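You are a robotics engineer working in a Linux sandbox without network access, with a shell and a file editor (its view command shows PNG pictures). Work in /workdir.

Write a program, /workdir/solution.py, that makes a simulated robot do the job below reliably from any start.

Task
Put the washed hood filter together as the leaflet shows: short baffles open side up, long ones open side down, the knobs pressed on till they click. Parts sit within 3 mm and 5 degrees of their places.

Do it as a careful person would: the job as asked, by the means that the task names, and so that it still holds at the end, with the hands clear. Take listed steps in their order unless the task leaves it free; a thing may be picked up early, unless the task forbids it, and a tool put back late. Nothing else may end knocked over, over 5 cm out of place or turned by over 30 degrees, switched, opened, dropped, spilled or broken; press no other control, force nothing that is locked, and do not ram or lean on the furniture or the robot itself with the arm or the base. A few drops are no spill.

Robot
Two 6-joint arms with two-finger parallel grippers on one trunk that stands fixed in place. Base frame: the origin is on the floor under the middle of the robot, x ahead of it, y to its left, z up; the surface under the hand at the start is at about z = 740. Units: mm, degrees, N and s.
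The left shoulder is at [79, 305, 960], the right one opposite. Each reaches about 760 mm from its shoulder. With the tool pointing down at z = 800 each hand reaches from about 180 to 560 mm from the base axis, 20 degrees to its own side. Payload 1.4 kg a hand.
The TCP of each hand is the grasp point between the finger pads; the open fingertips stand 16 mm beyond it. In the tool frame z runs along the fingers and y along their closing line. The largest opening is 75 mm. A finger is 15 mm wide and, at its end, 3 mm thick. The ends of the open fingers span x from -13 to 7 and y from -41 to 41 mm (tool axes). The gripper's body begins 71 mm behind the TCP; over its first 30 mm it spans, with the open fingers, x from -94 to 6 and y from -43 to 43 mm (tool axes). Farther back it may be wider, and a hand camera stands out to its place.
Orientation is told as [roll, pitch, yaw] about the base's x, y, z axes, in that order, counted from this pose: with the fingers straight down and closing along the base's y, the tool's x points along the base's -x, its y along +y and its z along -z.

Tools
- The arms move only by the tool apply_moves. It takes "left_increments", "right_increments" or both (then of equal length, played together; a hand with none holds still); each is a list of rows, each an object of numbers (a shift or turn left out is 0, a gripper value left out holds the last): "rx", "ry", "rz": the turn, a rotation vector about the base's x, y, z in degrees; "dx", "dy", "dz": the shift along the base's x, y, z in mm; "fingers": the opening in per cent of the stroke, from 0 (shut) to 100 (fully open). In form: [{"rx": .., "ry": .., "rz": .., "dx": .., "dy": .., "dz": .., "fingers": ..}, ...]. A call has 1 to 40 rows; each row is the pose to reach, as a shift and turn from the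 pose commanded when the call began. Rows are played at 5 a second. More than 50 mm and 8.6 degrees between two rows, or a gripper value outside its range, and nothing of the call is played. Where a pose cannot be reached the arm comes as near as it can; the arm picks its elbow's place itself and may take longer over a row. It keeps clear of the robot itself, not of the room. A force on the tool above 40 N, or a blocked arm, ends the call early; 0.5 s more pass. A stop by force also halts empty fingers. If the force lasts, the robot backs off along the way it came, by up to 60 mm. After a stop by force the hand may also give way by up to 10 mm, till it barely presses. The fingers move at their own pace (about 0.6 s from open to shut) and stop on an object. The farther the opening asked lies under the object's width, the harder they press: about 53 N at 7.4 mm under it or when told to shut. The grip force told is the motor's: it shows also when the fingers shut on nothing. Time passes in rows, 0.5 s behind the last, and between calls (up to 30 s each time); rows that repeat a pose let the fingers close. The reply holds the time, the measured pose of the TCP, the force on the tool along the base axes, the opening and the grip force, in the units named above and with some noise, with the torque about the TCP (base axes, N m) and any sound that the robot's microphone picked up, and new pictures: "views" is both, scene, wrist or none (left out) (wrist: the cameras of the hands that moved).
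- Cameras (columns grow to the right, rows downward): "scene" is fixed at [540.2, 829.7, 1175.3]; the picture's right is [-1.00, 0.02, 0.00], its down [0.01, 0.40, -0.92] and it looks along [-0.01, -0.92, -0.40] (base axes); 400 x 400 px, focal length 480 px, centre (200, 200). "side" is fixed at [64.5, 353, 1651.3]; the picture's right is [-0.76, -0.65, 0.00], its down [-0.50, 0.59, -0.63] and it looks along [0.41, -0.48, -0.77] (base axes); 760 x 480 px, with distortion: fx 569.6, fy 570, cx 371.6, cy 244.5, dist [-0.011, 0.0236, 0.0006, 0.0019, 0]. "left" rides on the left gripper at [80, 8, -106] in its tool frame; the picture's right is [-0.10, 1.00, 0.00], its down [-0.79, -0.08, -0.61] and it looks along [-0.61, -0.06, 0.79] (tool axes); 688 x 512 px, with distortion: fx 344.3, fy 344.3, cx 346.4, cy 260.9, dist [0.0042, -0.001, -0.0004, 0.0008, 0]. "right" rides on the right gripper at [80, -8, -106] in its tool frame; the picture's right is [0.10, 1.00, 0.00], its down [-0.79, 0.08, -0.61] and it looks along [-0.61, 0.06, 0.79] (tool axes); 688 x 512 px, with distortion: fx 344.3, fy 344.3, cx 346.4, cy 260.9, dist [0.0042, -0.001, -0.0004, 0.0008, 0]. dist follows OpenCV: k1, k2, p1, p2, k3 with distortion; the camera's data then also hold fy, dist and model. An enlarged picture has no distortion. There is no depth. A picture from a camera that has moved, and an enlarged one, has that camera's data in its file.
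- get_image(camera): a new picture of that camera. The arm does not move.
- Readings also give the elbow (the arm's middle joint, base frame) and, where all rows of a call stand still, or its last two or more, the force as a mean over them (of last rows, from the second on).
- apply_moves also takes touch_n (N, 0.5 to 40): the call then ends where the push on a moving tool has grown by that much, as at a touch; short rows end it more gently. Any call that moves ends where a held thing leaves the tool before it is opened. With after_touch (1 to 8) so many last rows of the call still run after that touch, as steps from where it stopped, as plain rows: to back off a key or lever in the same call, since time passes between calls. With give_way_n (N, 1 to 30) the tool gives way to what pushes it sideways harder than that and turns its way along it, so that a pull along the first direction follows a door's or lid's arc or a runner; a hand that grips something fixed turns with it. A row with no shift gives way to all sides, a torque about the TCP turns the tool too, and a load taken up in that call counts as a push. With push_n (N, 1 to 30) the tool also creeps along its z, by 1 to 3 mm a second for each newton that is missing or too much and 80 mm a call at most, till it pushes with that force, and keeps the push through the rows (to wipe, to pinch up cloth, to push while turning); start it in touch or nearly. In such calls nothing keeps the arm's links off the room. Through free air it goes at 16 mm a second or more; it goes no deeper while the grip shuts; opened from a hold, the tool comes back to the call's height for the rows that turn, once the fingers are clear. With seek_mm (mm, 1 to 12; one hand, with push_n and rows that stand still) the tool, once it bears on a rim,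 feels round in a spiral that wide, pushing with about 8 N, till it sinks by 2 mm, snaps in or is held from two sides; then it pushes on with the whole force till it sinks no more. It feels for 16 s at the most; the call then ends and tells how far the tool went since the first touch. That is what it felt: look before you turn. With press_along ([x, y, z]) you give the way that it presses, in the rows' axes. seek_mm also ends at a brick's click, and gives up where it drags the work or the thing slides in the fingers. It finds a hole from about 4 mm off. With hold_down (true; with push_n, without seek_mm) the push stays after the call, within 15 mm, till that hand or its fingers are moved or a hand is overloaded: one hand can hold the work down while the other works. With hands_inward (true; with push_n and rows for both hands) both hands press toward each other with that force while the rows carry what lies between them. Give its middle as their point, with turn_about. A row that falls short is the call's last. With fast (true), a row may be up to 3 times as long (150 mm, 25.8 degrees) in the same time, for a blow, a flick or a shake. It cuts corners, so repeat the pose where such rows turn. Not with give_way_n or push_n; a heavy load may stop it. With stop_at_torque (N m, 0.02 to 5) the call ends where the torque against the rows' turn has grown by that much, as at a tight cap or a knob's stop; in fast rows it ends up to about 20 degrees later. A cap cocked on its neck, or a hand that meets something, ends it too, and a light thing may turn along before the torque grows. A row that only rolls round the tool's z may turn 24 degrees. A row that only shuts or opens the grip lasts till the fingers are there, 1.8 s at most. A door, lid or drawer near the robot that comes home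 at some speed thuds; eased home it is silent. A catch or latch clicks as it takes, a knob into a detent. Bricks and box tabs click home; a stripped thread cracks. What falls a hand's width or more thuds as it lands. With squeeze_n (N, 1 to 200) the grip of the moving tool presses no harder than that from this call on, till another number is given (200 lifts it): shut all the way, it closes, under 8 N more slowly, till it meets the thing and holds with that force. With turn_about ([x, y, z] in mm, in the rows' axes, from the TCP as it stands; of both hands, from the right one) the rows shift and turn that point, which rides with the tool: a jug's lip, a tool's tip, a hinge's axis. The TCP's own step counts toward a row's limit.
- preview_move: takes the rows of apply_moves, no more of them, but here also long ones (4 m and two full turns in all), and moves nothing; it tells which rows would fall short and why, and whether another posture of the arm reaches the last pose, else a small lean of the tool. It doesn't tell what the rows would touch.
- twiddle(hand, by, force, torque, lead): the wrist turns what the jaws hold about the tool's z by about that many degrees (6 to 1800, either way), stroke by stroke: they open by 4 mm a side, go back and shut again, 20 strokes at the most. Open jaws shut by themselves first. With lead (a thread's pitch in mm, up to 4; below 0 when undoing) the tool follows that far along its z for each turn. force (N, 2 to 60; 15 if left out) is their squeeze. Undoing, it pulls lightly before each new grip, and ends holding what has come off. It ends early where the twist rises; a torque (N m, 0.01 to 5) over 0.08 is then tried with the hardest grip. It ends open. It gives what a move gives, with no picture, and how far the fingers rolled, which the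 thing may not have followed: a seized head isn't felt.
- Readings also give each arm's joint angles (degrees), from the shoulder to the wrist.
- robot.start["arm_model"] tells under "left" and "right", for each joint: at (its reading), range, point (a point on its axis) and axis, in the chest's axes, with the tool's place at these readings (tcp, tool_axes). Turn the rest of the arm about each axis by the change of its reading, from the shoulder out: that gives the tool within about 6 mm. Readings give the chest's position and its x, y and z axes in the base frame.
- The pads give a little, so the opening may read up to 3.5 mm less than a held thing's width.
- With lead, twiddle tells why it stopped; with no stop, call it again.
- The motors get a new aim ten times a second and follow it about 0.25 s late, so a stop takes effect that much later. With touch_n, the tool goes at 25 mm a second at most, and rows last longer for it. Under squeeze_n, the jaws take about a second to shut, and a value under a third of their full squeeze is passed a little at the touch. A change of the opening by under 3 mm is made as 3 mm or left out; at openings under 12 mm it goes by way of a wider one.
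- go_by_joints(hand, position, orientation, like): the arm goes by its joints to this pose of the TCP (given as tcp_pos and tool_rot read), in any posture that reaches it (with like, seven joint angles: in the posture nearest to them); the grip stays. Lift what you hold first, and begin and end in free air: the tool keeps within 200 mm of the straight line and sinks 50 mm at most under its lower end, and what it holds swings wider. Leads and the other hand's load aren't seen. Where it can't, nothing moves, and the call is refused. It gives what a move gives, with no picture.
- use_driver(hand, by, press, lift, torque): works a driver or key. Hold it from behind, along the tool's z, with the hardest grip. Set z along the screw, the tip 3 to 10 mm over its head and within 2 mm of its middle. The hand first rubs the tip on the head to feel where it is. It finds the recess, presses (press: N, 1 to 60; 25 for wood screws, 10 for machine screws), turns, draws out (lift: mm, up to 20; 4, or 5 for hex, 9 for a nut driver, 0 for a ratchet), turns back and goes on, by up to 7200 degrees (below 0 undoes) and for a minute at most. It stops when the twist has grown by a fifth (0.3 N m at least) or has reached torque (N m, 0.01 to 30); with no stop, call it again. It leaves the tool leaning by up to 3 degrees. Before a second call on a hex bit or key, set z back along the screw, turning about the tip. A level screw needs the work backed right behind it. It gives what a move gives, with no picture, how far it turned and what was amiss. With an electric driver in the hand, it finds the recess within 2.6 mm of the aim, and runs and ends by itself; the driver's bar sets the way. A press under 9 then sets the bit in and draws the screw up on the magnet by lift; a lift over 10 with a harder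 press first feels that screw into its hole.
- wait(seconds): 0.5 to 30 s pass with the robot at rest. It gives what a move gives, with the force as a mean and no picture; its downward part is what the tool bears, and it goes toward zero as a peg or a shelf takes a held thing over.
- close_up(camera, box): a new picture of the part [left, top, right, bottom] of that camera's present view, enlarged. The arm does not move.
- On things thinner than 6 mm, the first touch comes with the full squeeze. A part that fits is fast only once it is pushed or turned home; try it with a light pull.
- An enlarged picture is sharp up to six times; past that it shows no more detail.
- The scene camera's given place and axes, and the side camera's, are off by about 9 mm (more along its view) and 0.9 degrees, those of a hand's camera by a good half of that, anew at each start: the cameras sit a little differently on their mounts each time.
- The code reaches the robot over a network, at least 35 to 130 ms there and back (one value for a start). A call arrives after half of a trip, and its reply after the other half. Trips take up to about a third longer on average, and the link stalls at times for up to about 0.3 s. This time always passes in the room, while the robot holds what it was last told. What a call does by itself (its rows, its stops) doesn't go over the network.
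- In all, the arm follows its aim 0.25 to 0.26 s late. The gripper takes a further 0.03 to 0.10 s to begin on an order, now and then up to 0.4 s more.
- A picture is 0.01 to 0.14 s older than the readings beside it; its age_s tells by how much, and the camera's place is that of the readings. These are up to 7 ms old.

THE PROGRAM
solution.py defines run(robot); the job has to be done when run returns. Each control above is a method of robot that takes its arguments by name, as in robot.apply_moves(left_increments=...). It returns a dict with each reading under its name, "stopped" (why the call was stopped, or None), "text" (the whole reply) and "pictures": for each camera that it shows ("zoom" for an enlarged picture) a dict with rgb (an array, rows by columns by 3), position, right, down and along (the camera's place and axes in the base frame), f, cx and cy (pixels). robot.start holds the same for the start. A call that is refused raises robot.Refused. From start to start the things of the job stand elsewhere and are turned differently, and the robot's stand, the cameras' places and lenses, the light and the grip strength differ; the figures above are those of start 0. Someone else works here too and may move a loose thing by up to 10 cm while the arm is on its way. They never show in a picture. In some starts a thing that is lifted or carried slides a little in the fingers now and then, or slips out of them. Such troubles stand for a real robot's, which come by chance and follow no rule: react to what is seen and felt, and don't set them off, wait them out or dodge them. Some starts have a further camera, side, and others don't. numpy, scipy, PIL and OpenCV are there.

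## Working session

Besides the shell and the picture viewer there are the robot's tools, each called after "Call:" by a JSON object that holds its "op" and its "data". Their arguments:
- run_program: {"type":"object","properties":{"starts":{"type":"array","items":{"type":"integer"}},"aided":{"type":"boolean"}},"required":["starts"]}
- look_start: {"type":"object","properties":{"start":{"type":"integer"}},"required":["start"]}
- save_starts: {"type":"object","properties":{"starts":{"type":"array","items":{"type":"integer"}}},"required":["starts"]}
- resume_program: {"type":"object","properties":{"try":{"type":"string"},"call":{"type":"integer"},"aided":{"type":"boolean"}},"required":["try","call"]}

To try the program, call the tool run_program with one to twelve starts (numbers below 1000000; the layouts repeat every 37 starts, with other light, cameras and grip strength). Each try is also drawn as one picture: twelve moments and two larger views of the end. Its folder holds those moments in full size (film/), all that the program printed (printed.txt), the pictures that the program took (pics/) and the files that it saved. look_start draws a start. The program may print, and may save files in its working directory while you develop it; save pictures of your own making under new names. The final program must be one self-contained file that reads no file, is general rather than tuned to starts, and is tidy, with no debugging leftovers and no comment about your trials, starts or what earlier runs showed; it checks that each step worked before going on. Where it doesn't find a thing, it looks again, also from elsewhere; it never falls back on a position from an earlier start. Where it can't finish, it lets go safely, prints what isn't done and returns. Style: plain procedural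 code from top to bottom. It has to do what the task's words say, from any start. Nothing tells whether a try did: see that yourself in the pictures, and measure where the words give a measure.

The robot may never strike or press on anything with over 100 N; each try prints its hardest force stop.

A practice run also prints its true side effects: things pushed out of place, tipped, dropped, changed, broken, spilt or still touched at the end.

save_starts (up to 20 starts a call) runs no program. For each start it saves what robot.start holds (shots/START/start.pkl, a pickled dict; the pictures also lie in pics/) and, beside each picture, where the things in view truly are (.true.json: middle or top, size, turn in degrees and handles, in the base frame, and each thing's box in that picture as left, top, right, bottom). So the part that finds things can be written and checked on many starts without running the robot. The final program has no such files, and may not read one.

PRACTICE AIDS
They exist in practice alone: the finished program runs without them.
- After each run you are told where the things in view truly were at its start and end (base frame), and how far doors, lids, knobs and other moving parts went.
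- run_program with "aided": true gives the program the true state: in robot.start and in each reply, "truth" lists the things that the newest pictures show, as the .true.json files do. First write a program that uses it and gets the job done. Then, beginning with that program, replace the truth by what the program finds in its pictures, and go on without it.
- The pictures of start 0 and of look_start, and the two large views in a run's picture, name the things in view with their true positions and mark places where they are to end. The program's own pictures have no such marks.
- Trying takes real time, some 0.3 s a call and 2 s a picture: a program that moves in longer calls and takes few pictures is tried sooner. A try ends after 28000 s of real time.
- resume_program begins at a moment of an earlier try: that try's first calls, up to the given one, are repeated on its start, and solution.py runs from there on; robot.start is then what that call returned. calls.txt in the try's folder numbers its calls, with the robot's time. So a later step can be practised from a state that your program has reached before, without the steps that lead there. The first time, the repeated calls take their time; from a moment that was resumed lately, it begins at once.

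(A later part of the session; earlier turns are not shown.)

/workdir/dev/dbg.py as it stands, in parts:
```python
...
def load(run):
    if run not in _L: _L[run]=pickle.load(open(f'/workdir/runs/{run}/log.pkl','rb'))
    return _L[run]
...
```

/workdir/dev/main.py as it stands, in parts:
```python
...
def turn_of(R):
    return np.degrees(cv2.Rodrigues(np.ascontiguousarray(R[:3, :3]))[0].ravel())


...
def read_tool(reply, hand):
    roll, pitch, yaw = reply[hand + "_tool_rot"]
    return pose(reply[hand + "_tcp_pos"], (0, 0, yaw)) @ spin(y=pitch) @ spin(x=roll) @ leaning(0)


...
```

```bash
cd /workdir; cat dev/wrap.py dev/extra.py dev/mk.sh dev/build.sh dev/ed.py dev/dbg.py dev/tr.py dev/t7.py dev/t6.py
```

```text
"""dev wrapper: logs calls, tracks and plans"""
import sys, pickle, time, traceback, numpy as np, cv2
np.set_printoptions(precision=1,suppress=True,linewidth=200)
class Proxy:
    def __init__(s,robot,log):
        s.r=robot; s.start=robot.start; s.Refused=robot.Refused; s.log=log; s.n=0; s.keep('start',{},robot.start)
    def keep(s,name,kw,r):
        d=dict(r); d['pictures']={c:{**p,'rgb':cv2.imencode('.png',p['rgb'],[cv2.IMWRITE_PNG_COMPRESSION,1])[1]} for c,p in (r.get('pictures') or {}).items() if c in('left','right','zoom')}
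        s.log['calls'].append((name,kw,d))
    def __getattr__(s,name):
        def f(**kw):
            if s.n>s.log.get('cap',750): raise SystemError('call cap')
            t0=time.time(); r=getattr(s.r,name)(**kw); s.log.setdefault('dt',[]).append((name,time.time()-t0,r.get('t'))); s.n+=1; s.keep(name,kw,r)
            if r.get('stopped'): s.log['say'](f"   STOP {r['stopped']}")
            for l in r.get('text','').splitlines():
                if not l.startswith(('stops so far','stopped in','left_','right_','chest','t:','taken','left joints','right joints')) and l.strip(): s.log['say']('   TEXT '+l[:260]); continue
                if 'sound' in l.lower() or 'click' in l.lower() or 'thud' in l.lower(): s.log['say']('   HEARD '+l[:150])
            return r
        return f
def instrument(m,log,robot):
    say=log['say']; G={}
    def wrap(name,before=None,after=None):
        f=getattr(m,name,None)
        if f is None: return
        def g(*a,**k):
            if before: before(*a,**k)
            r=f(*a,**k)
            if after: after(r,*a,**k)
            return r
        setattr(m,name,g)
    nm=lambda job,t:f"{t.kind}{[i for i,x in enumerate(job.things) if x is t][0]}"
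    wrap('begin',after=lambda r,*a:log.__setitem__('job',r))
    wrap('fit',after=lambda r,shot,form,T,prior,screens=():G.update(fit=(r,T,prior,screens)))
    def tr(r,job,shot,thing,found=None,*a,**k):
        f,T,prior,scr=G['fit']; f=found or f; d=m.between(T,f.pose)
        log['tracks'].append(dict(call=robot.n,kind=thing.kind,name=nm(job,thing),T0=T,T=f.pose,score=f.score,ok=r,prior=prior,cov=f.covariance,held=thing.holder if thing.holder in m.HANDS else None,hand=shot.hand,scr=[(s,p,g) for s,p,g in scr],world=m.where(job,thing),frame=job.frame.pose,state=job.state.copy()))
        if f.score>0 or thing is not job.frame: say(f"     #{len(log['tracks'])-1} {shot.hand[0]} {nm(job,thing)}{'*' if thing.holder in m.HANDS else ''} {'ok' if r else 'NO'} {f.score:.2f} {d if found is None else 'new'}")
    wrap('track',after=tr)
    def snap(r,job,hand): log.setdefault('snaps',{})[robot.n]=pickle.dumps(dict(things=[{k:v for k,v in vars(t).items() if k!='form'} for t in job.things],state=job.state,cov=np.float32(job.covariance) if any(t.lost for t in job.things) else None))
    wrap('photo',after=snap)
    def st(r,job,hand,T,*a,**k): say(f"    settle n={robot.n-G['n']} {m.between(T,m.tool(job,hand))[:3]@T[:3,:3].T}")
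    wrap('settle',lambda *a,**k:G.update(n=robot.n),st)
    def gdesc(g): return f"g={g[:3,3]} z={g[:3,2]*10}"
    inframe=lambda job,t:m.between(job.frame.pose,m.where(job,t))
    wrap('pick',lambda job,t,p:say(f" pick {p.hand} {nm(job,t)} at {m.where(job,t)[:3,3]} up={m.where(job,t)[2,2]:.2f} {gdesc(p.grasp)} price {p.price:.1f}"),lambda r,job,t,p:say(f"  picked {r} w={job.reply[p.hand+'_width']}"))
    for n in('put_in','put_by'): wrap(n,lambda job,t,p,n=n:say(f" {n} {nm(job,t)} to {p.goal[:3,3]} final={p.final}"),lambda r,job,t,p:say(f"  put {inframe(job,t)} lost={t.lost} holder={t.holder}"))
    def lu(r,job,t,p,goal,h,*a): say(f"   lined {r} "+str(m.between(m.raised(job.frame.pose@goal,h),m.where(job,t)))+" sd "+str(np.sqrt(np.diag(job.covariance)[t.slot])))
    wrap('line_up',after=lu)
    off=lambda job,hand,T:(m.tool(job,hand)-T)[:3,3]
    wrap('lower',after=lambda r,job,hand,T:say(f"   lowered {r} {off(job,hand,T)} F={job.reply[hand+'_wrist_force']}"))
    wrap('press_on',after=lambda r,job,hand,T:say(f"   pressed {r} {off(job,hand,T)} F={job.reply[hand+'_wrist_force']}"))
    wrap('drag',lambda job,t,p:say(f" drag {p.hand} {nm(job,t)} at {t.pose[:3,3]} by {p.pull} price {p.price:.1f}"))
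    wrap('search',lambda job,t,near,*a:say(f" SEARCH {nm(job,t)} near {near}"),lambda r,job,t,*a:say(f"  FOUND {r} {m.between(np.eye(4),m.where(job,t)) if r else ''}"))
    wrap('fill',lambda job,k,P,*a:say(f"FILL {k} {P[:3,3]} t={job.reply['t']:.0f}"),lambda r,*a:log['res'].append(bool(r)))
    wrap('review',after=lambda r,job,k:say(f"REVIEW {k} {r} "+' '.join(str(m.between(t.place,t.pose)[:3]) for t in job.things if t.kind==k and t.place is not None)))
    wrap('survey',after=lambda r,job:say(f"SURVEY {len(r)} "+' '.join(f"{t.kind[0]}{t.pose[:2,3].round()}" for t in m.known(job))))
def go(m,robot,entry=None):
    log=dict(calls=[],tracks=[],res=[]); out=open('trace.txt','w',buffering=1); t0=time.time()
    px=None
    log['say']=lambda s:print(f"{px.n if px else 0:4d} {s}",file=out)
    px=Proxy(robot,log); instrument(m,log,px)
    try: (entry or m.run)(px)
    except Exception: log['say'](traceback.format_exc()); print(traceback.format_exc()[-600:])
    finally:
        print('res',''.join('+' if r else '-' for r in log['res']),'calls',px.n,'real',round(time.time()-t0),'in calls',round(sum(d[1] for d in log.get('dt',[]))),'cpu',round(time.process_time())); log.pop('say'); job=log.pop('job',None)
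        if job is not None: job.robot=None; job.reply=None; log['job']=job
        pickle.dump(log,open('log.pkl','wb'))
_search=search
def search(job,thing,near,*a):
    job.searches=getattr(job,'searches',0)+1
    if job.searches>14: raise SystemError('too many searches')
    job.views=0
    r=_search(job,thing,near,*a); job.views=-999
    return r
_look_at=look_at
def look_at(job,*a,**k):
    job.views=getattr(job,'views',-999)+1
    if job.views>7: raise SystemError('search too long')
    return _look_at(job,*a,**k)
#!/bin/bash
# dev solution.py = main + wrapper
/workdir/dev/build.sh
{ cat /workdir/dev/main.py; cat <<'X'

_run = run
class _Mod:
    def __getattr__(s, k):
        try: return globals()[k]
        except KeyError: raise AttributeError(k)
    def __setattr__(s, k, v): globals()[k] = v
def run(robot):
    import sys; sys.path.insert(0, '/workdir/dev'); import wrap
    wrap.go(_Mod(), robot, _run)
X
cat /workdir/dev/extra.py 2>/dev/null; } > /workdir/solution.py
#!/bin/bash
cd /workdir/src; cat a_*.py b_*.py c_*.py d_*.py > /workdir/dev/main.py 2>/dev/null
A,B,C,D=['/workdir/src/'+x for x in('a_geometry.py','b_vision.py','c_motion.py','d_job.py')]
W='/workdir/dev/wrap.py'
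def sub(f,a,b):
    s=open(f).read(); assert s.count(a)>=1,(f,a); open(f,'w').write(s.replace(a,b))
def cut(f,a,b,new):
    s=open(f).read(); i=s.index(a); j=s.index(b,i) if b else len(s); open(f,'w').write(s[:i]+new+s[j:])
import main as m, numpy as np, cv2, pickle, time
np.set_printoptions(precision=2,suppress=True,linewidth=170)
def draw(shot,items,scale=1,gamma=1):
    im=np.uint8(255*np.clip(shot.rgb[:,:,::-1]/255,0,1)**gamma); im=cv2.resize(im,None,fx=scale,fy=scale,interpolation=cv2.INTER_CUBIC)
    for form,T,scr,col in items:
        i=m.visible(shot,form,T,scr); u=m.pixels(shot,m.apply(T,form.points[i]))
        for q in (u+.5)*scale-.5: cv2.circle(im,(int(q[0]*16),int(q[1]*16)),9,col,-1,cv2.LINE_AA,4)
    return im
def grid(ims,n,name='/workdir/dev/m.png'):
    ims=list(ims)
    while len(ims)%n: ims.append(ims[0]*0)
    cv2.imwrite(name,np.vstack([np.hstack(ims[i:i+n]) for i in range(0,len(ims),n)]))
_L={}
def load(run):
    if run not in _L: _L[run]=pickle.load(open(f'/workdir/runs/{run}/log.pkl','rb'))
    return _L[run]
def picture(L,n):
    p=dict(list(L['calls'][n][2]['pictures'].values())[0]); p['rgb']=cv2.imdecode(p['rgb'],1); return p
def show(run,ids,crop=None,scale=1,n=2,gamma=.8,both=True,flip=True):
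    ims=[]
    for i in ids:
        r,i=i if isinstance(i,tuple) else (run,i)
        L=load(r); t=L['tracks'][i]; shot=m.shot_of(picture(L,t['call'])); items=[]
        for u in L['tracks']:
            if u['call']==t['call'] and (u is t or both and u['ok']): items.append((m.SHAPES[u['kind']],u['T'],u['scr'],(0,255,0) if u is t else (255,255,0)))
        im=draw(shot,items,scale,gamma)
        if crop: im=im[int(crop[1]*scale):int(crop[3]*scale),int(crop[0]*scale):int(crop[2]*scale)]
        if flip: im=im[::-1,::-1].copy()
        cv2.putText(im,f"#{i} {t['score']:.2f}",(5,18),0,.6,(0,255,255),2); ims.append(im)
    grid(ims,n)
def plot(x,y,title='',c=None,xl=None,yl=None,size=(240,200),line=False):
    x=np.array(x,float);y=np.array(y,float); W,H=size; im=np.full((H,W,3),255,np.uint8)
    xl=xl or (x.min()-1e-6,x.max()+1e-6); yl=yl or (y.min()-1e-6,y.max()+1e-6)
    X=lambda v:int((v-xl[0])/(xl[1]-xl[0])*(W-10)+5); Y=lambda v:int(H-5-(v-yl[0])/(yl[1]-yl[0])*(H-10))
    cv2.line(im,(X(0),0),(X(0),H),(200,200,200)); cv2.line(im,(0,Y(0)),(W,Y(0)),(200,200,200)); cv2.rectangle(im,(0,0),(W-1,H-1),(0,0,0))
    c=np.zeros(len(x)) if c is None else (np.array(c)-np.min(c))/(np.ptp(c)+1e-9)
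    for a,b,k in zip(x,y,c): cv2.circle(im,(X(a),Y(b)),2,(int(255*(1-k)),0,int(255*k)),-1)
    cv2.putText(im,title,(3,12),0,.4,(0,100,0),1); return im
def refit(run,ids,crop=None,scale=1,n=2,form=None):
    ims=[];L=load(run)
    for i in ids:
        t=L['tracks'][i]; shot=m.shot_of(picture(L,t['call'])); F=form or m.SHAPES[t['kind']]; f=m.fit(shot,F,t['T0'],t['prior'],t['scr'])
        im=draw(shot,[(F,f.pose,t['scr'],(0,255,0))],scale,.9); print(i,round(f.score,2),m.between(t['T0'],f.pose),np.sqrt(np.diag(t['prior'])))
        if crop: im=im[int(crop[1]*scale):int(crop[3]*scale),int(crop[0]*scale):int(crop[2]*scale)]
        im=im[::-1,::-1].copy(); cv2.putText(im,f"#{i} {f.score:.2f}",(5,18),0,.6,(0,255,255),2); ims.append(im)
    grid(ims,n)
def at(run,n):
    L=load(run); job=L['job']; k=n
    while 'left_tcp_pos' not in L['calls'][k][2]: k-=1
    job.reply=L['calls'][k][2]; shot=m.shot_of(picture(L,n)); shot.hand=L['calls'][n][1]['camera']
    return job,shot
def photos(run): return [n for n,c in enumerate(load(run)['calls']) if c[0]=='get_image']
from dbg import *
import sys
N={'frame':'filter frame','short':'short baffle','long':'long baffle','bar':'clamp bar','knob':'black snap knob'}
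H={'frame':19,'short':6.42,'long':6.4,'bar':18.15,'knob':9.9}
def truth(L,n,kind,near):
    for k in (n,n-1):
        c=[t for t in L['calls'][k][2].get('truth') or [] if t['name']==N[kind]]
        if c: return min(c,key=lambda t:m.norm(np.array(t['centre'])-near))
def rel(L,t):
    """estimate minus truth, both relative to the frame (base axes)"""
    cen=lambda T,k:m.apply(T,[0,0,H[k]])
    f=truth(L,t['call'],'frame',0)
    if f is None: return None
    off=cen(t['frame'],'frame')-f['centre']; e=cen(t['world'],t['kind'])-off
    g=truth(L,t['call'],t['kind'],e)
    return None if g is None else (e-g['centre'],g)
if __name__=='__main__':
    L=load(sys.argv[1])
    for i,t in enumerate(L['tracks']):
        if int(sys.argv[2])<=i<=int(sys.argv[3]) and t['kind']!='frame':
            r=rel(L,t)
            if r: print(i,t['name'],'*' if t['held'] else '',round(t['score'],2),r[0].round(1),r[1].get('tilt'),r[1].get('foot_top_z'))
from dbg import *
import dbg,sys
ims=[]
for run in sys.argv[1:]:
    L=load(run); R={'short':[],'long':[]}
    for t in L['tracks']:
        if t['ok'] and not t['held'] and t['kind'] in R and t['score']>.5 and t['world'][2,2]>.99 and t['world'][2,3]<746 and len(R[t['kind']])<12:
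            shot=m.shot_of(picture(L,t['call'])); g=np.mgrid[-60:61:4,-13:13.1:1].reshape(2,-1).T; P=m.apply(t['T'],np.c_[g,np.full(len(g),12.85)])
            ok=m.in_picture(shot,P)
            for s,pl,gr in t['scr']: ok&=~m.behind(s,pl,P,gr)
            v=cv2.remap(shot.tone,np.float32(m.pixels(shot,P))[None],None,1)[0].mean(1).reshape(31,27); ok=ok.reshape(31,27).all(1)
            if ok.sum()<5: continue
            p=np.median(v[ok],0); x=np.arange(27); R[t['kind']].append(np.std(p-np.polyval(np.polyfit(x,p,1),x))*100)
            if t['kind']=='long' and t['score']<.62 and len(ims)<2: ims.append(draw(shot,[(m.SHAPES['long'],t['T'],t['scr'],(0,255,0))])[:300][::-1,::-1])
    print(run,np.array(R['short']).round(1),np.array(R['long']).round(1)); dbg._L.clear()
grid(ims,2)
# resting pose discrimination on upright parts
from dbg import *
import dbg,sys
out=[]
for run in sys.argv[2:]:
    L=load(run); T=[t for t in L['tracks'] if t['ok'] and not t['held'] and t['kind']!='frame' and t['score']>.5 and t['world'][2,2]>.99 and t['call']<40 and t['T'][2,3]<400]
    for kind in m.PLACES:
      for t in [t for t in T if t['kind']==kind][-3:]:
        shot=m.shot_of(picture(L,t['call'])); prior=np.diag(np.square((5,5,5,12,8,.1) if kind=='knob' else (8,5,5,8,3,3))); row=[]
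        for turn in [m.pose()]+m.TIPPED[kind][::2 if kind=='knob' else 1]:
            f=m.fit(shot,m.SHAPES[kind],t['T']@m.pose((2,2,0))@m.lying(kind,turn),prior,t['scr'])
            row.append((f.score,f.edges.weight@f.match,f.edges.weight.sum()) if f.score else (0,0,0))
        out.append((run,kind,np.array(row)))
    dbg._L.clear()
pickle.dump(out,open(sys.argv[1],'wb'))
```

```bash
cd /workdir; for r in 011_start4 011_start5; do echo == $r; awk '/FILL knob/{p=1} p' runs/$r/trace.txt | grep -v '     #' | cut -c1-250 | head -70; done
```

```text
== 011_start4
 276 FILL knob [ 88.7 132.2  28.2] t=452
 276  pick right knob13 at [ 354.3 -443.9  744. ] up=1.00 g=[-2.3  0.6 20.6] z=[ 3.3 -0.9 -9.4] price 3.1
 279     settle n=1 [-0.9  0.8  0.2]
 282     settle n=2 [ 0.1 -0.8 -0.3]
 283   picked True w=20.3
 283  put_by knob13 to [-179.6  -15.5    0.3] final=False
 286    lowered True [-1.4 -0.2 -0.4] F=[3.5, 1.8, -0.9]
 289   put [-181.8  -16.7   -0.     0.2   -0.    47.2] lost=False holder=None
 289  pick left knob13 at [335.1 -47.5 743.8] up=1.00 g=[-0.   3.5 20.1] z=[-0.  -5.  -8.7] price 0.8
 294     settle n=2 [ 0.1  0.6 -0.2]
 297     settle n=2 [-0.2 -0.6  0.5]
 298   picked True w=20.3
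 298  put_in knob13 to [ 88.7 132.2  28.2] final=True
 302     settle n=2 [ 1.   1.4 -0.1]
 303    lined True [ 0.6 -0.6  2.5 -0.6  0.2  0. ] sd [0.2 0.7 0.4 0.5 0.7 0. ]
 306     settle n=3 [ 0.6 -0.3 -0.3]
 307    TEXT the left tool went since the first touch: [0.5, -0.1, -0.4]
 308    TEXT heard: snap
 309    pressed True [ 4.4  0.1 -9.5] F=[-16.2, 4.6, 28.6]
 310    TEXT left hand out of reach, approached as far as the arm can: row 1 (row 1: the arm can't take that pose from this posture; short by 0.0 mm and 5.0 degrees)
 311   put [ 88.7 132.2  28.2  -0.   -0.   75. ] lost=False holder=frame
 311 FILL knob [-88.7 132.2  28.2] t=529
 311  pick right knob12 at [ 357.7 -389.8  744. ] up=1.00 g=[-3.  -1.7 20.1] z=[ 4.3  2.5 -8.7] price 0.8
 315     settle n=1 [-1.  -0.   0.4]
 318     settle n=2 [ 0.4 -0.8  0.5]
 319   picked True w=20.3
 319  put_in knob12 to [-88.7 132.2  28.2] final=True
 323    lined False [-0.2  1.9 13.1 -0.1  0.3  0.1] sd [3.  1.  2.5 1.5 3.  0. ]
 323  SEARCH frame0 near [517.4 -27.5 743.9]
 326   FOUND True [501.  -19.5 743.1  -0.2   0.1   9.1]
 331     settle n=2 [-0.   0.3  1.7]
 332    lined True [ 0.5  0.9  4.  -0.3  0.3  0.1] sd [0.7 0.5 0.4 0.6 0.6 0. ]
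 335     settle n=3 [ 0.9 -0.8 -0.8]
 336    STOP stopped in row 15 (right hand): it sank and bears again, or is held from two sides; the commanded pose is now the measured one
 336    TEXT the right tool went since the first touch: [-0.2, -0.5, -8.7]
 336    TEXT heard: snap
 337    pressed True [2.4 1.1 0.6] F=[-0.5, 0.0, -0.2]
 339   put [-88.7 132.2  28.2  -0.    0.   15. ] lost=False holder=frame
 339 FILL knob [  88.7 -132.2   28.2] t=596
 339  pick right knob14 at [ 360.7 -335.8  744. ] up=1.00 g=[-2.2  3.7 19.5] z=[ 3.1 -5.3 -7.9] price 1.1
 342     settle n=1 [ 0.4 -0.8  0.1]
 344     settle n=1 [-0.5  0.   0. ]
 345   picked True w=20.3
 345  put_in knob14 to [  88.7 -132.2   28.2] final=True
 349     settle n=2 [0.7 0.5 0.4]
 351     settle n=1 [-0.   0.9  0.5]
 354     settle n=2 [-0.1  1.1  0.5]
 357     settle n=2 [-1.3 -0.4 -3.9]
 360     settle n=2 [-0.1  1.7  0.6]
 361    lined True [-0.  -0.4  0.5 -0.  -0.  -0. ] sd [0.4 0.4 0.2 0.3 0.5 0.1]
 363     settle n=2 [-0.1 -0.2  0.8]
 364    STOP stopped in row 15 (right hand): it sank and bears again, or is held from two sides; the commanded pose is now the measured one
 364    TEXT the right tool went since the first touch: [0.5, 0.2, -1.4]
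 364    TEXT heard: snap
 365    pressed True [ 0.2 -0.4  0.9] F=[0.5, 1.0, 0.3]
 367   put [  88.7 -132.2   28.2    0.     0.    75. ] lost=False holder=frame
 367 FILL knob [ -88.7 -132.2   28.2] t=639
 367  pick right knob15 at [ 363.8 -282.1  744.1] up=1.00 g=[-2.4 -0.  20.6] z=[ 3.4  0.  -9.4] price 0.3
 370     settle n=1 [ 0.3 -0.8 -0.3]
 373     settle n=2 [ 0.6  0.8 -0.3]
 374   picked True w=20.3
 374  put_in knob15 to [ -88.7 -132.2   28.2] final=True
 378     settle n=2 [-1.9  0.1 -2.2]
 381     settle n=2 [1.2 0.5 1. ]
 383     settle n=1 [-0.3  0.1  0.1]
 384    lined True [-0.2  0.5  0.5  0.   0.  -0.1] sd [0.6 0.1 0.5 0.4 0.4 0.1]
 386     settle n=2 [-0.8  0.2  0.1]
 387    TEXT the right tool went since the first touch: [0.6, 0.0, -0.3]
 388    TEXT heard: snap
 389    pressed True [-0.4  1.2 -2.9] F=[-9.1, -4.1, 29.3]
== 011_start5
 380 FILL knob [ 88.7 132.2  28.2] t=550
 380  pick right knob15 at [ 369.3 -416.9  744. ] up=1.00 g=[-2.3  0.6 20.6] z=[ 3.3 -0.9 -9.4] price 4.4
 385     settle n=3 [ 0.   0.1 -0.5]
 388     settle n=2 [-0.1 -0.9  0.7]
 389   picked True w=20.5
 389  put_by knob15 to [-228.1  -30.3   -0. ] final=False
 392    lowered True [-0.4  0.8  0.7] F=[2.0, 2.6, -0.4]
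 395   put [-232.4  -30.2   -0.7   -0.    -0.2   50.6] lost=False holder=None
 395  pick left knob15 at [374.2 -22.7 743.4] up=1.00 g=[ 4.6  2.6 18.6] z=[-6.5 -3.8 -6.6] price 2.2
 399     settle n=1 [-0.3  0.3  0.5]
 401     settle n=1 [-0.3  0.7  0.3]
 402   picked True w=20.5
 402  put_in knob15 to [ 88.7 132.2  28.2] final=True
 406     settle n=2 [-0.4 -0.9  0.6]
 408     settle n=1 [-0.2 -0.1 -0.3]
 409    lined True [-0.1  1.   1.8  0.1 -0.2 -0. ] sd [0.7 0.3 0.2 0.6 0.6 0.1]
 412     settle n=3 [0.3 0.5 0.9]
 413    STOP stopped in row 15 (left hand): the arm was blocked; the commanded pose is now the measured one
 413    TEXT the left tool went since the first touch: [-0.5, 0.2, -1.1]
 414    STOP stopped in row 14 (left hand): the force on the tool passed its limit at 40 N (the readings are from after the stop); the commanded pose is now the measured one
 415    pressed True [18.9 -5.4 -0.9] F=[-0.1, -1.0, 0.0]
 417   put [ 88.7 132.2  28.2   0.   -0.  135. ] lost=False holder=frame
 417 FILL knob [-88.7 132.2  28.2] t=628
 417  pick right knob14 at [ 384.2 -365.   744. ] up=1.00 g=[-3.4 -3.4 19. ] z=[ 4.9  4.9 -7.2] price 1.4
 421     settle n=1 [-0.4  0.2 -0. ]
 423     settle n=1 [-0.7  0.1  0.4]
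 424   picked True w=20.3
 424  put_in knob14 to [-88.7 132.2  28.2] final=True
 429     settle n=2 [ 1.5 -0.5 -0.1]
 430    lined True [0.7 0.1 2.3 0.1 0.9 0.1] sd [0.6 0.6 0.3 0.6 0.8 0. ]
 433     settle n=3 [ 2.  -1.4  0.8]
 434    TEXT the right tool went since the first touch: [7.7, 4.5, -8.9]
 436    pressed True [ 27.6  24.  -30.4] F=[-5.7, -5.3, 23.6]
 438   put [-88.7 132.2  28.2   0.    0.    0. ] lost=False holder=frame
 438 FILL knob [  88.7 -132.2   28.2] t=674
 438  pick right knob12 at [ 398.2 -312.4  744. ] up=1.00 g=[-2.4 -4.2 19. ] z=[ 3.5  6.  -7.2] price 1.7
 443     settle n=3 [ 2.4 -1.4  0.8]
 444   picked False w=42.5
 444  SEARCH knob12 near [ 397.3 -311.1  744. ]
 446   FOUND True [ 411.1 -299.3  743.7    0.9    1.     0. ]
 446  pick right knob12 at [ 411.1 -299.3  743.7] up=1.00 g=[-3.7  3.7 18.6] z=[ 5.3 -5.3 -6.6] price 1.9
 449     settle n=1 [ 1.  -0.2  0.4]
 452     settle n=2 [-0.5 -0.2 -0.4]
 453   picked True w=20.5
 453  put_in knob12 to [  88.7 -132.2   28.2] final=True
 457     settle n=2 [ 0.9 -0.1  2. ]
 459     settle n=1 [ 0.6 -0.2  0.2]
 460    lined True [ 0.  -1.1  2.2  0.3  0.5 -0.3] sd [0.6 0.5 0.2 0.5 0.6 0.1]
 463     settle n=3 [-0.3 -0.3 -0. ]
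 464    TEXT the right tool went since the first touch: [-0.3, -0.5, -7.4]
 465    TEXT heard: snap
 466    pressed True [ 27.6  11.5 -10.5] F=[-15.7, -6.1, 25.4]
 468   put [  88.7 -132.2   28.2    0.     0.    75. ] lost=False holder=frame
 468 FILL knob [ -88.7 -132.2   28.2] t=744
 468  pick right knob13 at [ 412.5 -260.1  744. ] up=1.00 g=[-2.3 -0.6 20.6] z=[ 3.3  0.9 -9.4] price 0.3
 470   picked False w=41.6
 470  SEARCH knob13 near [ 412.5 -260.1  744. ]
 472   FOUND True [ 425.5 -251.4  744.5    0.5    1.9   -0.1]
 472  pick right knob13 at [ 425.5 -251.4  744.5] up=1.00 g=[-2.3 -0.6 20.6] z=[ 3.3  0.9 -9.4] price 0.3
 475     settle n=1 [-0.2  0.6  0.6]
 477     settle n=1 [ 0.5 -0.2  0.6]
 478   picked True w=20.5
 478  put_in knob13 to [ -88.7 -132.2   28.2] final=True
 483     settle n=2 [-0.1  0.4 -0.5]
 486     settle n=2 [ 0.3 -0.   0.4]
 487    lined True [-0.  -0.3  1.3  0.2 -0.  -0.2] sd [0.6 0.2 0.5 0.4 0.4 0.1]
 490     settle n=3 [ 0.7 -0.3  0.2]
 491    TEXT the right tool went since the first touch: [0.6, 0.0, -0.4]
 492    TEXT heard: snap
 493    pressed True [ 1.8  1.2 -3.7] F=[-11.7, -5.1, 28.3]
```

```bash
cd /workdir; grep -l "pressed" runs/*/trace.txt; ls runs/011_start4 runs/011_start4/film; cat runs/011_start4/calls.txt | tail -60 | cut -c1-200
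```

```text
runs/010_start124/trace.txt
runs/010_start3/trace.txt
runs/011_start4/trace.txt
runs/011_start5/trace.txt
runs/011_start4:
calls.txt
film
film.png
log.pkl
pics
printed.txt
solution.py
trace.txt

runs/011_start4/film:
00_0s.png
01_34s.png
02_72s.png
03_98s.png
04_126s.png
05_166s.png
06_220s.png
07_277s.png
08_349s.png
09_433s.png
10_578s.png
11_688s.png
333 576.2 s apply_moves
334 577.2 s apply_moves
335 578.0 s apply_moves
336 592.5 s apply_moves
337 593.3 s apply_moves
338 594.6 s apply_moves
339 596.5 s apply_moves
340 602.8 s apply_moves
341 602.9 s get_image
342 604.6 s apply_moves
343 604.7 s get_image
344 606.0 s apply_moves
345 607.2 s apply_moves
346 612.5 s apply_moves
347 612.6 s get_image
348 614.0 s apply_moves
349 614.8 s apply_moves
350 615.0 s get_image
351 616.2 s apply_moves
352 616.3 s get_image
353 617.5 s apply_moves
354 618.3 s apply_moves
355 618.5 s get_image
356 619.6 s apply_moves
357 620.5 s apply_moves
358 620.6 s get_image
359 621.8 s apply_moves
360 622.6 s apply_moves
361 622.8 s get_image
362 623.9 s apply_moves
363 624.7 s apply_moves
364 634.6 s apply_moves
365 635.5 s apply_moves
366 636.7 s apply_moves
367 638.6 s apply_moves
368 642.5 s apply_moves
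369 642.6 s get_image
370 644.4 s apply_moves
371 644.6 s get_image
372 645.9 s apply_moves
373 646.8 s apply_moves
374 648.0 s apply_moves
375 651.7 s apply_moves
376 651.9 s get_image
377 653.1 s apply_moves
378 654.0 s apply_moves
379 654.1 s get_image
380 655.2 s apply_moves
381 656.1 s apply_moves
382 656.2 s get_image
383 657.4 s apply_moves
384 657.6 s get_image
385 658.8 s apply_moves
386 659.7 s apply_moves
387 677.7 s apply_moves
388 681.4 s apply_moves
389 682.2 s apply_moves
390 683.1 s apply_moves
391 685.0 s apply_moves
392 688.2 s apply_moves
```

```bash
cd /workdir/dev; cat > k1.py <<'E'
from dbg import *
import sys
for run in sys.argv[1:]:
    L=load(run); print('==',run)
    for n,(name,kw,r) in enumerate(L['calls']):
        if name=='apply_moves' and ('push_n' in kw):
            hand='left' if 'left_increments' in kw else 'right'
            k=n-1
            while 'left_tcp_pos' not in L['calls'][k][2]: k-=1
            a=L['calls'][k][2]; A=m.read_tool(a,hand); B=m.read_tool(r,hand)
            tr=[t for t in (r.get('truth') or [])]
            print(n,hand[0],'seek' if 'seek_mm' in kw else 'push',kw['push_n'],'z',A[:3,2].round(2),'d',(B-A)[:3,3].round(1),'rot',m.turn_of(B@m.inv(A)).round(1),'F0',a[hand+'_wrist_force'],'F',r[hand+'_wrist_force'],'dt',round(r['t']-a['t'],1),'snap' in r['text'],(r['stopped'] or '')[20:70])
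E
python k1.py 011_start4 011_start5 010_start3 010_start124
```

```text
== 011_start4
307 l seek 26 z [ 0.54 -0.16 -0.82] d [  1.3   1.6 -11.9] rot [-2.9 -4.4 -0.6] F0 [2.5, -1.5, 0.0] F [4.1, -2.1, 10.0] dt 18.6 False 
308 l push 30 z [ 0.6  -0.21 -0.77] d [ 2.  -1.1 -7.2] rot [0.5 0.2 0.1] F0 [4.1, -2.1, 10.0] F [-16.3, 4.6, 28.5] dt 3.7 True 
336 r seek 26 z [ 0.3   0.4  -0.87] d [  1.5   2.3 -10.7] rot [ 2.8 -1.3  0.1] F0 [1.5, 2.7, -1.8] F [1.2, 1.5, -1.5] dt 14.5 True ight hand): it sank and bears again, or is held fr
364 r seek 26 z [ 0.54  0.26 -0.8 ] d [  0.5   0.  -11.8] rot [ 1.6 -2.1  0.4] F0 [-5.0, -0.5, -0.6] F [1.4, -0.1, -0.8] dt 9.9 True ight hand): it sank and bears again, or is held fr
387 r seek 26 z [ 0.27  0.12 -0.96] d [  1.3   1.  -10.1] rot [-0.  -1.5 -0.3] F0 [-1.5, -0.9, 0.4] F [-0.1, -0.7, 10.7] dt 18.0 False 
388 r push 30 z [ 0.29  0.12 -0.95] d [-1.4  0.5 -5.5] rot [-0.2  0.5  0.2] F0 [-0.1, -0.7, 10.7] F [-9.5, -3.5, 29.9] dt 3.7 True 
== 011_start5
413 l seek 26 z [ 0.71 -0.2  -0.67] d [  2.   -0.6 -13.4] rot [ -4.6 -13.3  -1.3] F0 [0.4, -0.6, 1.0] F [-0.3, -0.3, 2.0] dt 19.1 False eft hand): the arm was blocked; the commanded pose
414 l push 30 z [ 0.84 -0.27 -0.47] d [19.3 -6.1 -0.6] rot [-1.1 -3.9 -0.3] F0 [-0.3, -0.3, 2.0] F [2.8, -0.6, 0.7] dt 3.4 False eft hand): the force on the tool passed its limit 
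434 r seek 26 z [ 0.57  0.49 -0.66] d [ 10.7   9.7 -14.2] rot [ 5.2 -5.3  0.1] F0 [-9.4, -8.1, 0.9] F [-2.9, -4.3, 8.7] dt 13.6 False 
435 r push 30 z [ 0.62  0.54 -0.56] d [ 14.5  15.3 -26.7] rot [ 1.8 -1.8  0.4] F0 [-2.9, -4.3, 8.7] F [-5.5, -5.4, 23.6] dt 3.6 False 
464 r seek 26 z [ 0.71  0.37 -0.6 ] d [ -1.2   1.8 -12.4] rot [ 2.  -9.8 -1. ] F0 [-3.5, -0.9, 0.5] F [-5.0, -2.2, 8.7] dt 24.6 False 
465 r push 30 z [ 0.81  0.38 -0.46] d [27.5  9.6 -7.4] rot [ 3.4 -5.6  0.8] F0 [-5.0, -2.2, 8.7] F [-16.2, -6.1, 26.3] dt 3.6 True 
491 r seek 26 z [ 0.31  0.21 -0.93] d [  0.1   1.2 -10.6] rot [ 1.3 -1.5 -0.1] F0 [1.4, 0.3, 1.7] F [-5.5, -2.1, 10.2] dt 18.5 False 
492 r push 30 z [ 0.34  0.23 -0.91] d [ 1.5 -0.5 -4.4] rot [-0.1 -0.  -0. ] F0 [-5.5, -2.1, 10.2] F [-14.5, -5.6, 28.0] dt 3.6 True 
== 010_start3
380 l seek 26 z [ 0.58 -0.16 -0.8 ] d [-0.9  0.8 -3.3] rot [-1.6 -4.   0.2] F0 [-4.3, 1.5, 1.9] F [-0.5, -0.9, 9.4] dt 18.0 False 
398 l seek 26 z [ 0.57 -0.14 -0.81] d [ 0.5  0.6 -4.6] rot [-2.  -8.2 -1.2] F0 [6.4, -0.9, -4.3] F [0.5, -1.6, 10.9] dt 18.8 False 
416 l seek 26 z [ 0.58 -0.15 -0.8 ] d [ 0.4  0.1 -3. ] rot [-1.  -5.8 -0.3] F0 [-4.8, -1.3, -1.4] F [-5.3, -1.2, 9.6] dt 18.2 False 
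434 l seek 26 z [ 0.59 -0.16 -0.79] d [ 0.6 -0.3 -2.8] rot [-1.  -6.   0.7] F0 [-11.2, 0.1, 3.1] F [-4.0, -1.4, 9.8] dt 17.6 False 
452 l seek 26 z [ 0.6  -0.16 -0.78] d [ 0.7  0.3 -3.9] rot [-1.3 -6.   0.2] F0 [5.9, -2.2, 0.7] F [-5.0, 0.0, 10.4] dt 18.0 False 
470 l seek 26 z [ 0.62 -0.16 -0.77] d [ 0.5  0.2 -3.6] rot [-1.1 -6.3  0.6] F0 [0.4, -3.1, 0.3] F [-8.4, -1.2, 10.7] dt 17.8 False 
504 l seek 26 z [ 0.33 -0.23 -0.92] d [-0.1  0.3 -6.1] rot [ -3.2 -11.1   0.5] F0 [-12.9, 3.8, 5.1] F [0.5, 0.6, 9.1] dt 17.3 False 
512 l seek 26 z [ 0.25 -0.19 -0.95] d [8.4 2.1 7.7] rot [-1.4 -7.5  0.3] F0 [4.3, -0.5, -0.7] F [3.8, -0.5, 10.0] dt 18.4 False 
520 l seek 26 z [ 0.26 -0.2  -0.94] d [-5.2  0.8  3.3] rot [ 0.1  1.1 -0.2] F0 [-1.4, 1.8, 26.2] F [-0.3, 0.0, 11.5] dt 16.8 False 
528 l seek 26 z [ 0.27 -0.2  -0.94] d [-10.6   4.8  -9.1] rot [-0.5  3.3  1.9] F0 [0.7, 0.2, 16.4] F [0.9, -2.0, 12.3] dt 17.0 False 
536 l seek 26 z [ 0.27 -0.23 -0.94] d [-7.8  1.4 -0.9] rot [-0.   2.2 -0.5] F0 [0.1, -1.3, 9.8] F [-0.3, -1.0, 11.2] dt 16.9 False 
545 l seek 26 z [ 0.28 -0.24 -0.93] d [-3.5  1.1 -5.9] rot [-2.9 -5.9  0.8] F0 [7.2, -3.4, 0.1] F [-8.5, -1.7, 9.9] dt 18.8 False 
601 l seek 26 z [ 0.57 -0.14 -0.81] d [ 27.3  -3.  -33.1] rot [-1.1 -9.9  0.1] F0 [-11.7, 3.1, 0.8] F [3.8, 0.2, 5.8] dt 21.6 False 
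609 l seek 26 z [ 0.9   0.13 -0.41] d [ 0.4 -2.4  7.3] rot [-3.4 -2.8 -3.1] F0 [5.9, 4.3, 4.5] F [3.5, -7.7, 12.9] dt 15.6 False 
618 l seek 26 z [ 0.94  0.06 -0.32] d [ 5.2  3.9 -6.4] rot [4.9 2.1 2.5] F0 [-5.6, -0.5, 8.8] F [2.6, -0.4, -1.8] dt 9.1 False eft hand): it sank and bears again, or is held fro
626 l seek 26 z [ 0.95  0.03 -0.3 ] d [10.6  3.1 -3.9] rot [7.1 0.5 1.4] F0 [-7.2, 1.4, 3.5] F [3.7, -1.1, -1.4] dt 16.0 False eft hand): it sank and bears again, or is held fro
635 l seek 26 z [ 0.75 -0.05 -0.67] d [ 18.9 -12.9 -10.1] rot [ 0.7 -6.8 -3.5] F0 [-2.0, -0.1, 1.1] F [1.1, 0.0, -0.5] dt 20.1 False eft hand): the arm was blocked (hand on something 
643 l seek 26 z [ 0.78 -0.08 -0.62] d [ 29.5  -2.2 -20.2] rot [ 0.1 -1.6  0.3] F0 [3.8, -0.9, -0.6] F [-2.9, 0.5, 11.4] dt 16.4 False 
== 010_start124
134 l seek 26 z [ 0.45 -0.08 -0.89] d [-0.7 -0.3 -7.8] rot [-0.6 -1.5  0. ] F0 [4.3, -2.0, 1.1] F [-0.9, -1.0, 0.4] dt 10.0 True eft hand): it sank and bears again, or is held fro
142 l seek 26 z [ 0.35 -0.06 -0.93] d [-0.4  1.5 -3.5] rot [-2.  -7.8 -1.1] F0 [-6.1, 1.8, -0.8] F [-5.8, 1.6, 9.4] dt 18.6 False 
150 l seek 26 z [ 0.32 -0.06 -0.94] d [-0.4  1.1 -0.6] rot [-0.8 -2.4 -0.1] F0 [-11.1, 3.0, 7.5] F [-6.3, 2.0, 9.5] dt 16.8 False 
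158 l seek 26 z [ 0.22 -0.03 -0.98] d [13.4 -2.5 16.9] rot [-1.5 -3.3 -0.3] F0 [1.8, -0.7, 21.5] F [1.1, -1.9, 10.7] dt 16.8 False 
166 l seek 26 z [ 0.37 -0.09 -0.92] d [-18.8   7.  -38.4] rot [-1.2 -6.3 -0.9] F0 [-8.9, 1.9, -4.2] F [1.7, -1.6, 6.1] dt 20.2 False 
174 l seek 26 z [ 0.25 -0.05 -0.97] d [2.9 1.1 5.2] rot [-0.1 -0.4  0.1] F0 [-1.2, 0.2, 19.0] F [1.5, -0.9, 11.0] dt 16.8 False 
229 l seek 26 z [ 0.47 -0.1  -0.88] d [ 13.6   0.1 -39.7] rot [ -2.6 -11.1   2.2] F0 [-10.9, 3.0, 0.6] F [6.8, 0.4, 5.3] dt 21.0 False 
237 l seek 26 z [ 0.48 -0.19 -0.86] d [15.2 -5.3 -3.3] rot [-10.4 -17.2   0.7] F0 [1.5, -0.1, 3.6] F [1.1, -0.3, 0.0] dt 18.5 False eft hand): the arm was blocked (hand on something 
245 l seek 26 z [ 0.6  -0.21 -0.77] d [ 8.6 -5.9  2.8] rot [ -7.7 -16.1  -0.8] F0 [6.6, -3.1, 0.7] F [-0.5, -0.6, 0.5] dt 18.3 False eft hand): the arm was blocked (hand on something 
253 l seek 26 z [ 0.58 -0.2  -0.79] d [10.1 -5.4  3. ] rot [ -9.4 -18.4   2.6] F0 [-1.2, -0.6, 5.6] F [1.1, -1.1, -0.9] dt 17.7 False eft hand): the arm was blocked (hand on something 
261 l seek 26 z [ 0.66 -0.28 -0.7 ] d [ 9.4 -3.7 -1.3] rot [-3.7 -8.7 -1. ] F0 [8.1, -1.6, -2.4] F [1.9, -3.5, 7.8] dt 6.6 False 
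269 l seek 26 z [ 0.66 -0.32 -0.68] d [ 9.2 -7.   6.5] rot [ -2.6 -12.7  -1.6] F0 [5.7, -6.8, 1.4] F [0.5, 0.0, 0.3] dt 17.9 False eft hand): the arm was blocked (hand on something 
298 l seek 26 z [ 0.61 -0.33 -0.72] d [  8.7   1.2 -36. ] rot [ 0.1 -3.4  0.4] F0 [-5.8, 0.6, 1.0] F [-2.0, 0.2, 6.8] dt 22.8 False 
306 l seek 26 z [ 0.54 -0.3  -0.79] d [ 12.8  -2.7 -11.2] rot [-8.5 -9.4 -1.2] F0 [-2.2, 0.8, 2.5] F [-3.7, -6.2, 11.6] dt 19.2 False 
314 l seek 26 z [ 0.57 -0.24 -0.79] d [ 6.6 -5.1  1.9] rot [-1.1 -9.6  2.8] F0 [7.2, -5.5, 6.7] F [1.6, 0.4, -0.5] dt 17.2 False eft hand): the arm was blocked (hand on something 
322 l seek 26 z [ 0.55 -0.23 -0.8 ] d [ 9.7 -6.2 -3.7] rot [-2.7 -9.  -0.6] F0 [0.7, 0.1, 0.4] F [1.2, 0.2, 6.8] dt 7.4 False 
330 l seek 26 z [ 0.6  -0.27 -0.75] d [-0.5 -7.4 -4.6] rot [-2.1 -8.4  2. ] F0 [7.3, -1.9, 5.4] F [-5.0, 2.8, 21.6] dt 17.4 False 
338 l seek 26 z [ 0.57 -0.35 -0.74] d [ 19.   -4.2 -28.2] rot [ -3.  -10.3  -0.2] F0 [-3.6, 0.5, -0.3] F [2.2, -0.8, 5.2] dt 21.0 False 
```

```bash
cd /workdir; python - <<'E'
import sys; sys.path.insert(0,'dev')
from dbg import *
L=load('011_start5')
for n in (413,414,434,435):
    print(L['calls'][n][1].keys(), L['calls'][n][2]['text'][:1500]); print('--')
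print(L['calls'][409][2].get('truth'))
E
```

```text
dict_keys(['left_increments', 'press_along', 'seek_mm', 'push_n']) t: 620.3
left_tcp_pos: [687.5, 146.9, 780.4]
left_tool_rot: [-2.7, -62.0, -14.5]
left_wrist_force: [-0.3, -0.3, 2.0]
left_mean force: [-3.63, 0.0, 8.29]
left_moment: [-0.01, 0.09, -0.04]
left_width: 20.5
left_gripper_force: 51.5
left_joint angles: [12.7, 62.1, 0.0, 78.7, -22.7, 85.7, -0.9]
left_elbow: [306.9, 244.2, 1083.9]
right_tcp_pos: [295.1, -387.1, 931.7]
right_tool_rot: [0.3, -11.1, -4.9]
right_wrist_force: [0.4, 0.3, -0.1]
right_mean force: [0.77, 0.05, -0.15]
right_moment: [-0.05, -0.02, -0.01]
right_width: 36.5
right_gripper_force: 0.0
right_joint angles: [-19.8, -4.3, 0.0, 118.9, 54.8, 86.9, -14.7]
right_elbow: [60.1, -299.9, 1223.1]
left joints allow a turn about the tool's z of: [110.0, -120.0]
the left tool went since the first touch: [-0.5, 0.2, -1.1]
chest position: [-0.1, 0.0, 959.9]
chest axes: [[1.0, 0.0, 0.0001], [0.0, 1.0, 0.0], [-0.0001, 0.0, 1.0]]
stops so far: 1
stopped in row 15 (left hand): the arm was blocked; the commanded pose is now the measured one
--
dict_keys(['left_increments', 'press_along', 'push_n']) t: 623.7
left_tcp_pos: [706.8, 140.8, 779.8]
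left_tool_rot: [-2.9, -66.1, -14.6]
left_wrist_force: [2.8, -0.6, 0.7]
left_mean force: [-19.39, 4.34, 14.9]
left_moment: [0.03, 0.13, 0.0]
left_width: 20.5
left_gripper_force: 51.7
left_joint angles: [12.7, 66.1, 0.0, 73.9, -26.1, 85.3, -0.8]
left_elbow: [315.2, 241.9, 1066.9]
right_tcp_pos: [295.1, -387.1, 931.7]
right_tool_rot: [0.3, -11.1, -4.9]
right_wrist_force: [0.8, -0.5, -0.1]
right_mean force: [0.18, 0.09, -0.04]
right_moment: [0.03, 0.04, -0.02]
right_width: 36.5
right_gripper_force: 0.0
right_joint angles: [-19.8, -4.3, 0.0, 118.9, 54.8, 86.9, -14.7]
right_elbow: [60.1, -299.9, 1223.1]
left joints allow a turn about the tool's z of: [110.0, -120.0]
chest position: [-0.1, 0.0, 959.9]
chest axes: [[1.0, 0.0, 0.0001], [0.0, 1.0, 0.0], [-0.0001, 0.0, 1.0]]
stops so far: 2, the hardest at 40 N
stopped in row 14 (left hand): the force on the tool passed its limit at 40 N (the readings are from after the stop); the commanded pose is now the measured one
--
dict_keys(['right_increments', 'press_along', 'seek_mm', 'push_n']) t: 666.4
left_tcp_pos: [297.0, 378.6, 925.7]
left_tool_rot: [-1.4, -7.2, -0.8]
left_wrist_force: [1.1, 0.6, -0.2]
left_mean force: [1.19, 0.21, -0.02]
left_moment: [0.05, -0.04, 0.01]
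left_width: 36.5
left_gripper_force: 0.1
left_joint angles: [-17.5, -0.4, 0.0, 116.6, 57.4, 86.4, -18.2]
left_elbow: [77.0, 305.0, 1224.0]
right_tcp_pos: [531.5, 154.6, 798.4]
right_tool_rot: [6.1, -55.6, 33.8]
right_wrist_force: [-2.9, -4.3, 8.7]
right_mean force: [-3.14, -2.75, 7.41]
right_moment: [-0.12, 0.08, -0.01]
right_width: 20.3
right_gripper_force: 52.0
right_joint angles: [44.2, 62.7, 0.0, 67.3, -5.8, 92.5, 5.8]
right_elbow: [242.0, -122.0, 1081.0]
right joints allow a turn about the tool's z of: [110.0, -120.0]
the right tool went since the first touch: [7.7, 4.5, -8.9]
chest position: [-0.1, 0.0, 959.9]
chest axes: [[1.0, 0.0, 0.0001], [0.0, 1.0, 0.0], [-0.0001, 0.0, 1.0]]
stops so far: 2, the hardest at 40 N
--
dict_keys(['right_increments', 'press_along', 'push_n']) t: 670.0
left_tcp_pos: [296.9, 378.6, 925.7]
left_tool_rot: [-1.4, -7.2, -0.8]
left_wrist_force: [1.0, -0.1, 0.2]
left_mean force: [0.89, 0.16, -0.12]
left_moment: [-0.03, -0.06, 0.02]
left_width: 36.5
left_gripper_force: 0.2
left_joint angles: [-17.5, -0.4, 0.0, 116.6, 57.4, 86.4, -18.2]
left_elbow: [77.0, 305.0, 1224.0]
right_tcp_pos: [546.0, 169.9, 771.7]
right_tool_rot: [7.0, -58.1, 33.4]
right_wrist_force: [-5.5, -5.4, 23.6]
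right_mean force: [-8.39, -7.91, 17.79]
right_moment: [-2.13, 2.21, -0.02]
right_width: 20.3
right_gripper_force: 52.3
right_joint angles: [44.2, 70.5, 0.0, 59.8, -8.7, 92.3, 5.7]
right_elbow: [253.0, -112.0, 1048.1]
right joints allow a turn about the tool's z of: [110.0, -120.0]
chest position: [-0.4, -0.1, 959.9]
chest axes: [[1.0, 0.0, 0.0004], [0.0, 1.0, 0.0001], [-0.0004, -0.0001, 1.0]]
stops so far: 2, the hardest at 40 N
--
[{'name': 'filter frame', 'centre': [598.0, 9.0, 763.0], 'size': [284.0, 201.0, 38.0], 'yaw': -89.0, 'tilt': 0, 'foot_top_z': [744.0, 782.0]}, {'name': 'short baffle', 'centre': [600.0, -95.0, 754.0], 'size': [34.0, 160.0, 13.0], 'yaw': -89.0, 'tilt': 0, 'foot_top_z': [748.0, 761.0]}, {'name': 'short baffle', 'centre': [598.0, -43.0, 754.0], 'size': [34.0, 160.0, 13.0], 'yaw': -89.0, 'tilt': 0, 'foot_top_z': [748.0, 761.0]}, {'name': 'short baffle', 'centre': [598.0, 8.0, 754.0], 'size': [34.0, 160.0, 13.0], 'yaw': -89.0, 'tilt': 0, 'foot_top_z': [748.0, 761.0]}, {'name': 'short baffle', 'centre': [598.0, 61.0, 754.0], 'size': [34.0, 160.0, 13.0], 'yaw': -89.0, 'tilt': 0, 'foot_top_z': [748.0, 761.0]}, {'name': 'short baffle', 'centre': [597.0, 112.0, 754.0], 'size': [34.0, 160.0, 13.0], 'yaw': -89.0, 'tilt': 0, 'foot_top_z': [748.0, 761.0]}, {'name': 'long baffle', 'centre': [598.0, 87.0, 760.0], 'size': [34.0, 191.0, 13.0], 'yaw': -89.0, 'tilt': 0, 'foot_top_z': [754.0, 767.0]}, {'name': 'long baffle', 'centre': [597.0, 35.0, 760.0], 'size': [34.0, 191.0, 13.0], 'yaw': -89.0, 'tilt': 0, 'foot_top_z': [754.0, 767.0]}, {'name': 'long baffle', 'centre': [599.0, -18.0, 760.0], 'size': [34.0, 191.0, 13.0], 'yaw': -89.0, 'tilt': 0, 'foot_top_z': [754.0, 767.0]}, {'name': 'long baffle', 'centre': [600.0, -70.0, 760.0], 'size': [34.0, 191.0, 13.0],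 'yaw': -89.0, 'tilt': 0, 'foot_top_z': [754.0, 767.0]}, {'name': 'clamp bar', 'centre': [686.0, 10.0, 785.0], 'size': [282.0, 18.0, 36.0], 'yaw': -89.0, 'tilt': 0, 'foot_top_z': [767.0, 803.0]}, {'name': 'clamp bar', 'centre': [509.0, 7.0, 785.0], 'size': [282.0, 18.0, 36.0], 'yaw': -89.0, 'tilt': 0, 'foot_top_z': [767.0, 803.0]}, {'name': 'black snap knob', 'centre': [407.0, -262.0, 754.0], 'size': [22.0, 22.0, 20.0], 'yaw': -105.0, 'tilt': 0, 'foot_top_z': [744.0, 764.0]}, {'name': 'black snap knob', 'centre': [393.0, -314.0, 754.0], 'size': [22.0, 22.0, 20.0], 'yaw': -105.0, 'tilt': 0, 'foot_top_z': [744.0, 764.0]}, {'name': 'black snap knob', 'centre': [379.0, -366.0, 754.0], 'size': [22.0, 22.0, 20.0], 'yaw': -105.0, 'tilt': 0, 'foot_top_z': [744.0, 764.0]}, {'name': 'black snap knob', 'centre': [683.0, 141.0, 798.0], 'size': [22.0, 22.0, 20.0], 'yaw': 31.0, 'tilt': 2, 'foot_top_z': [787.0, 808.0]}]
```

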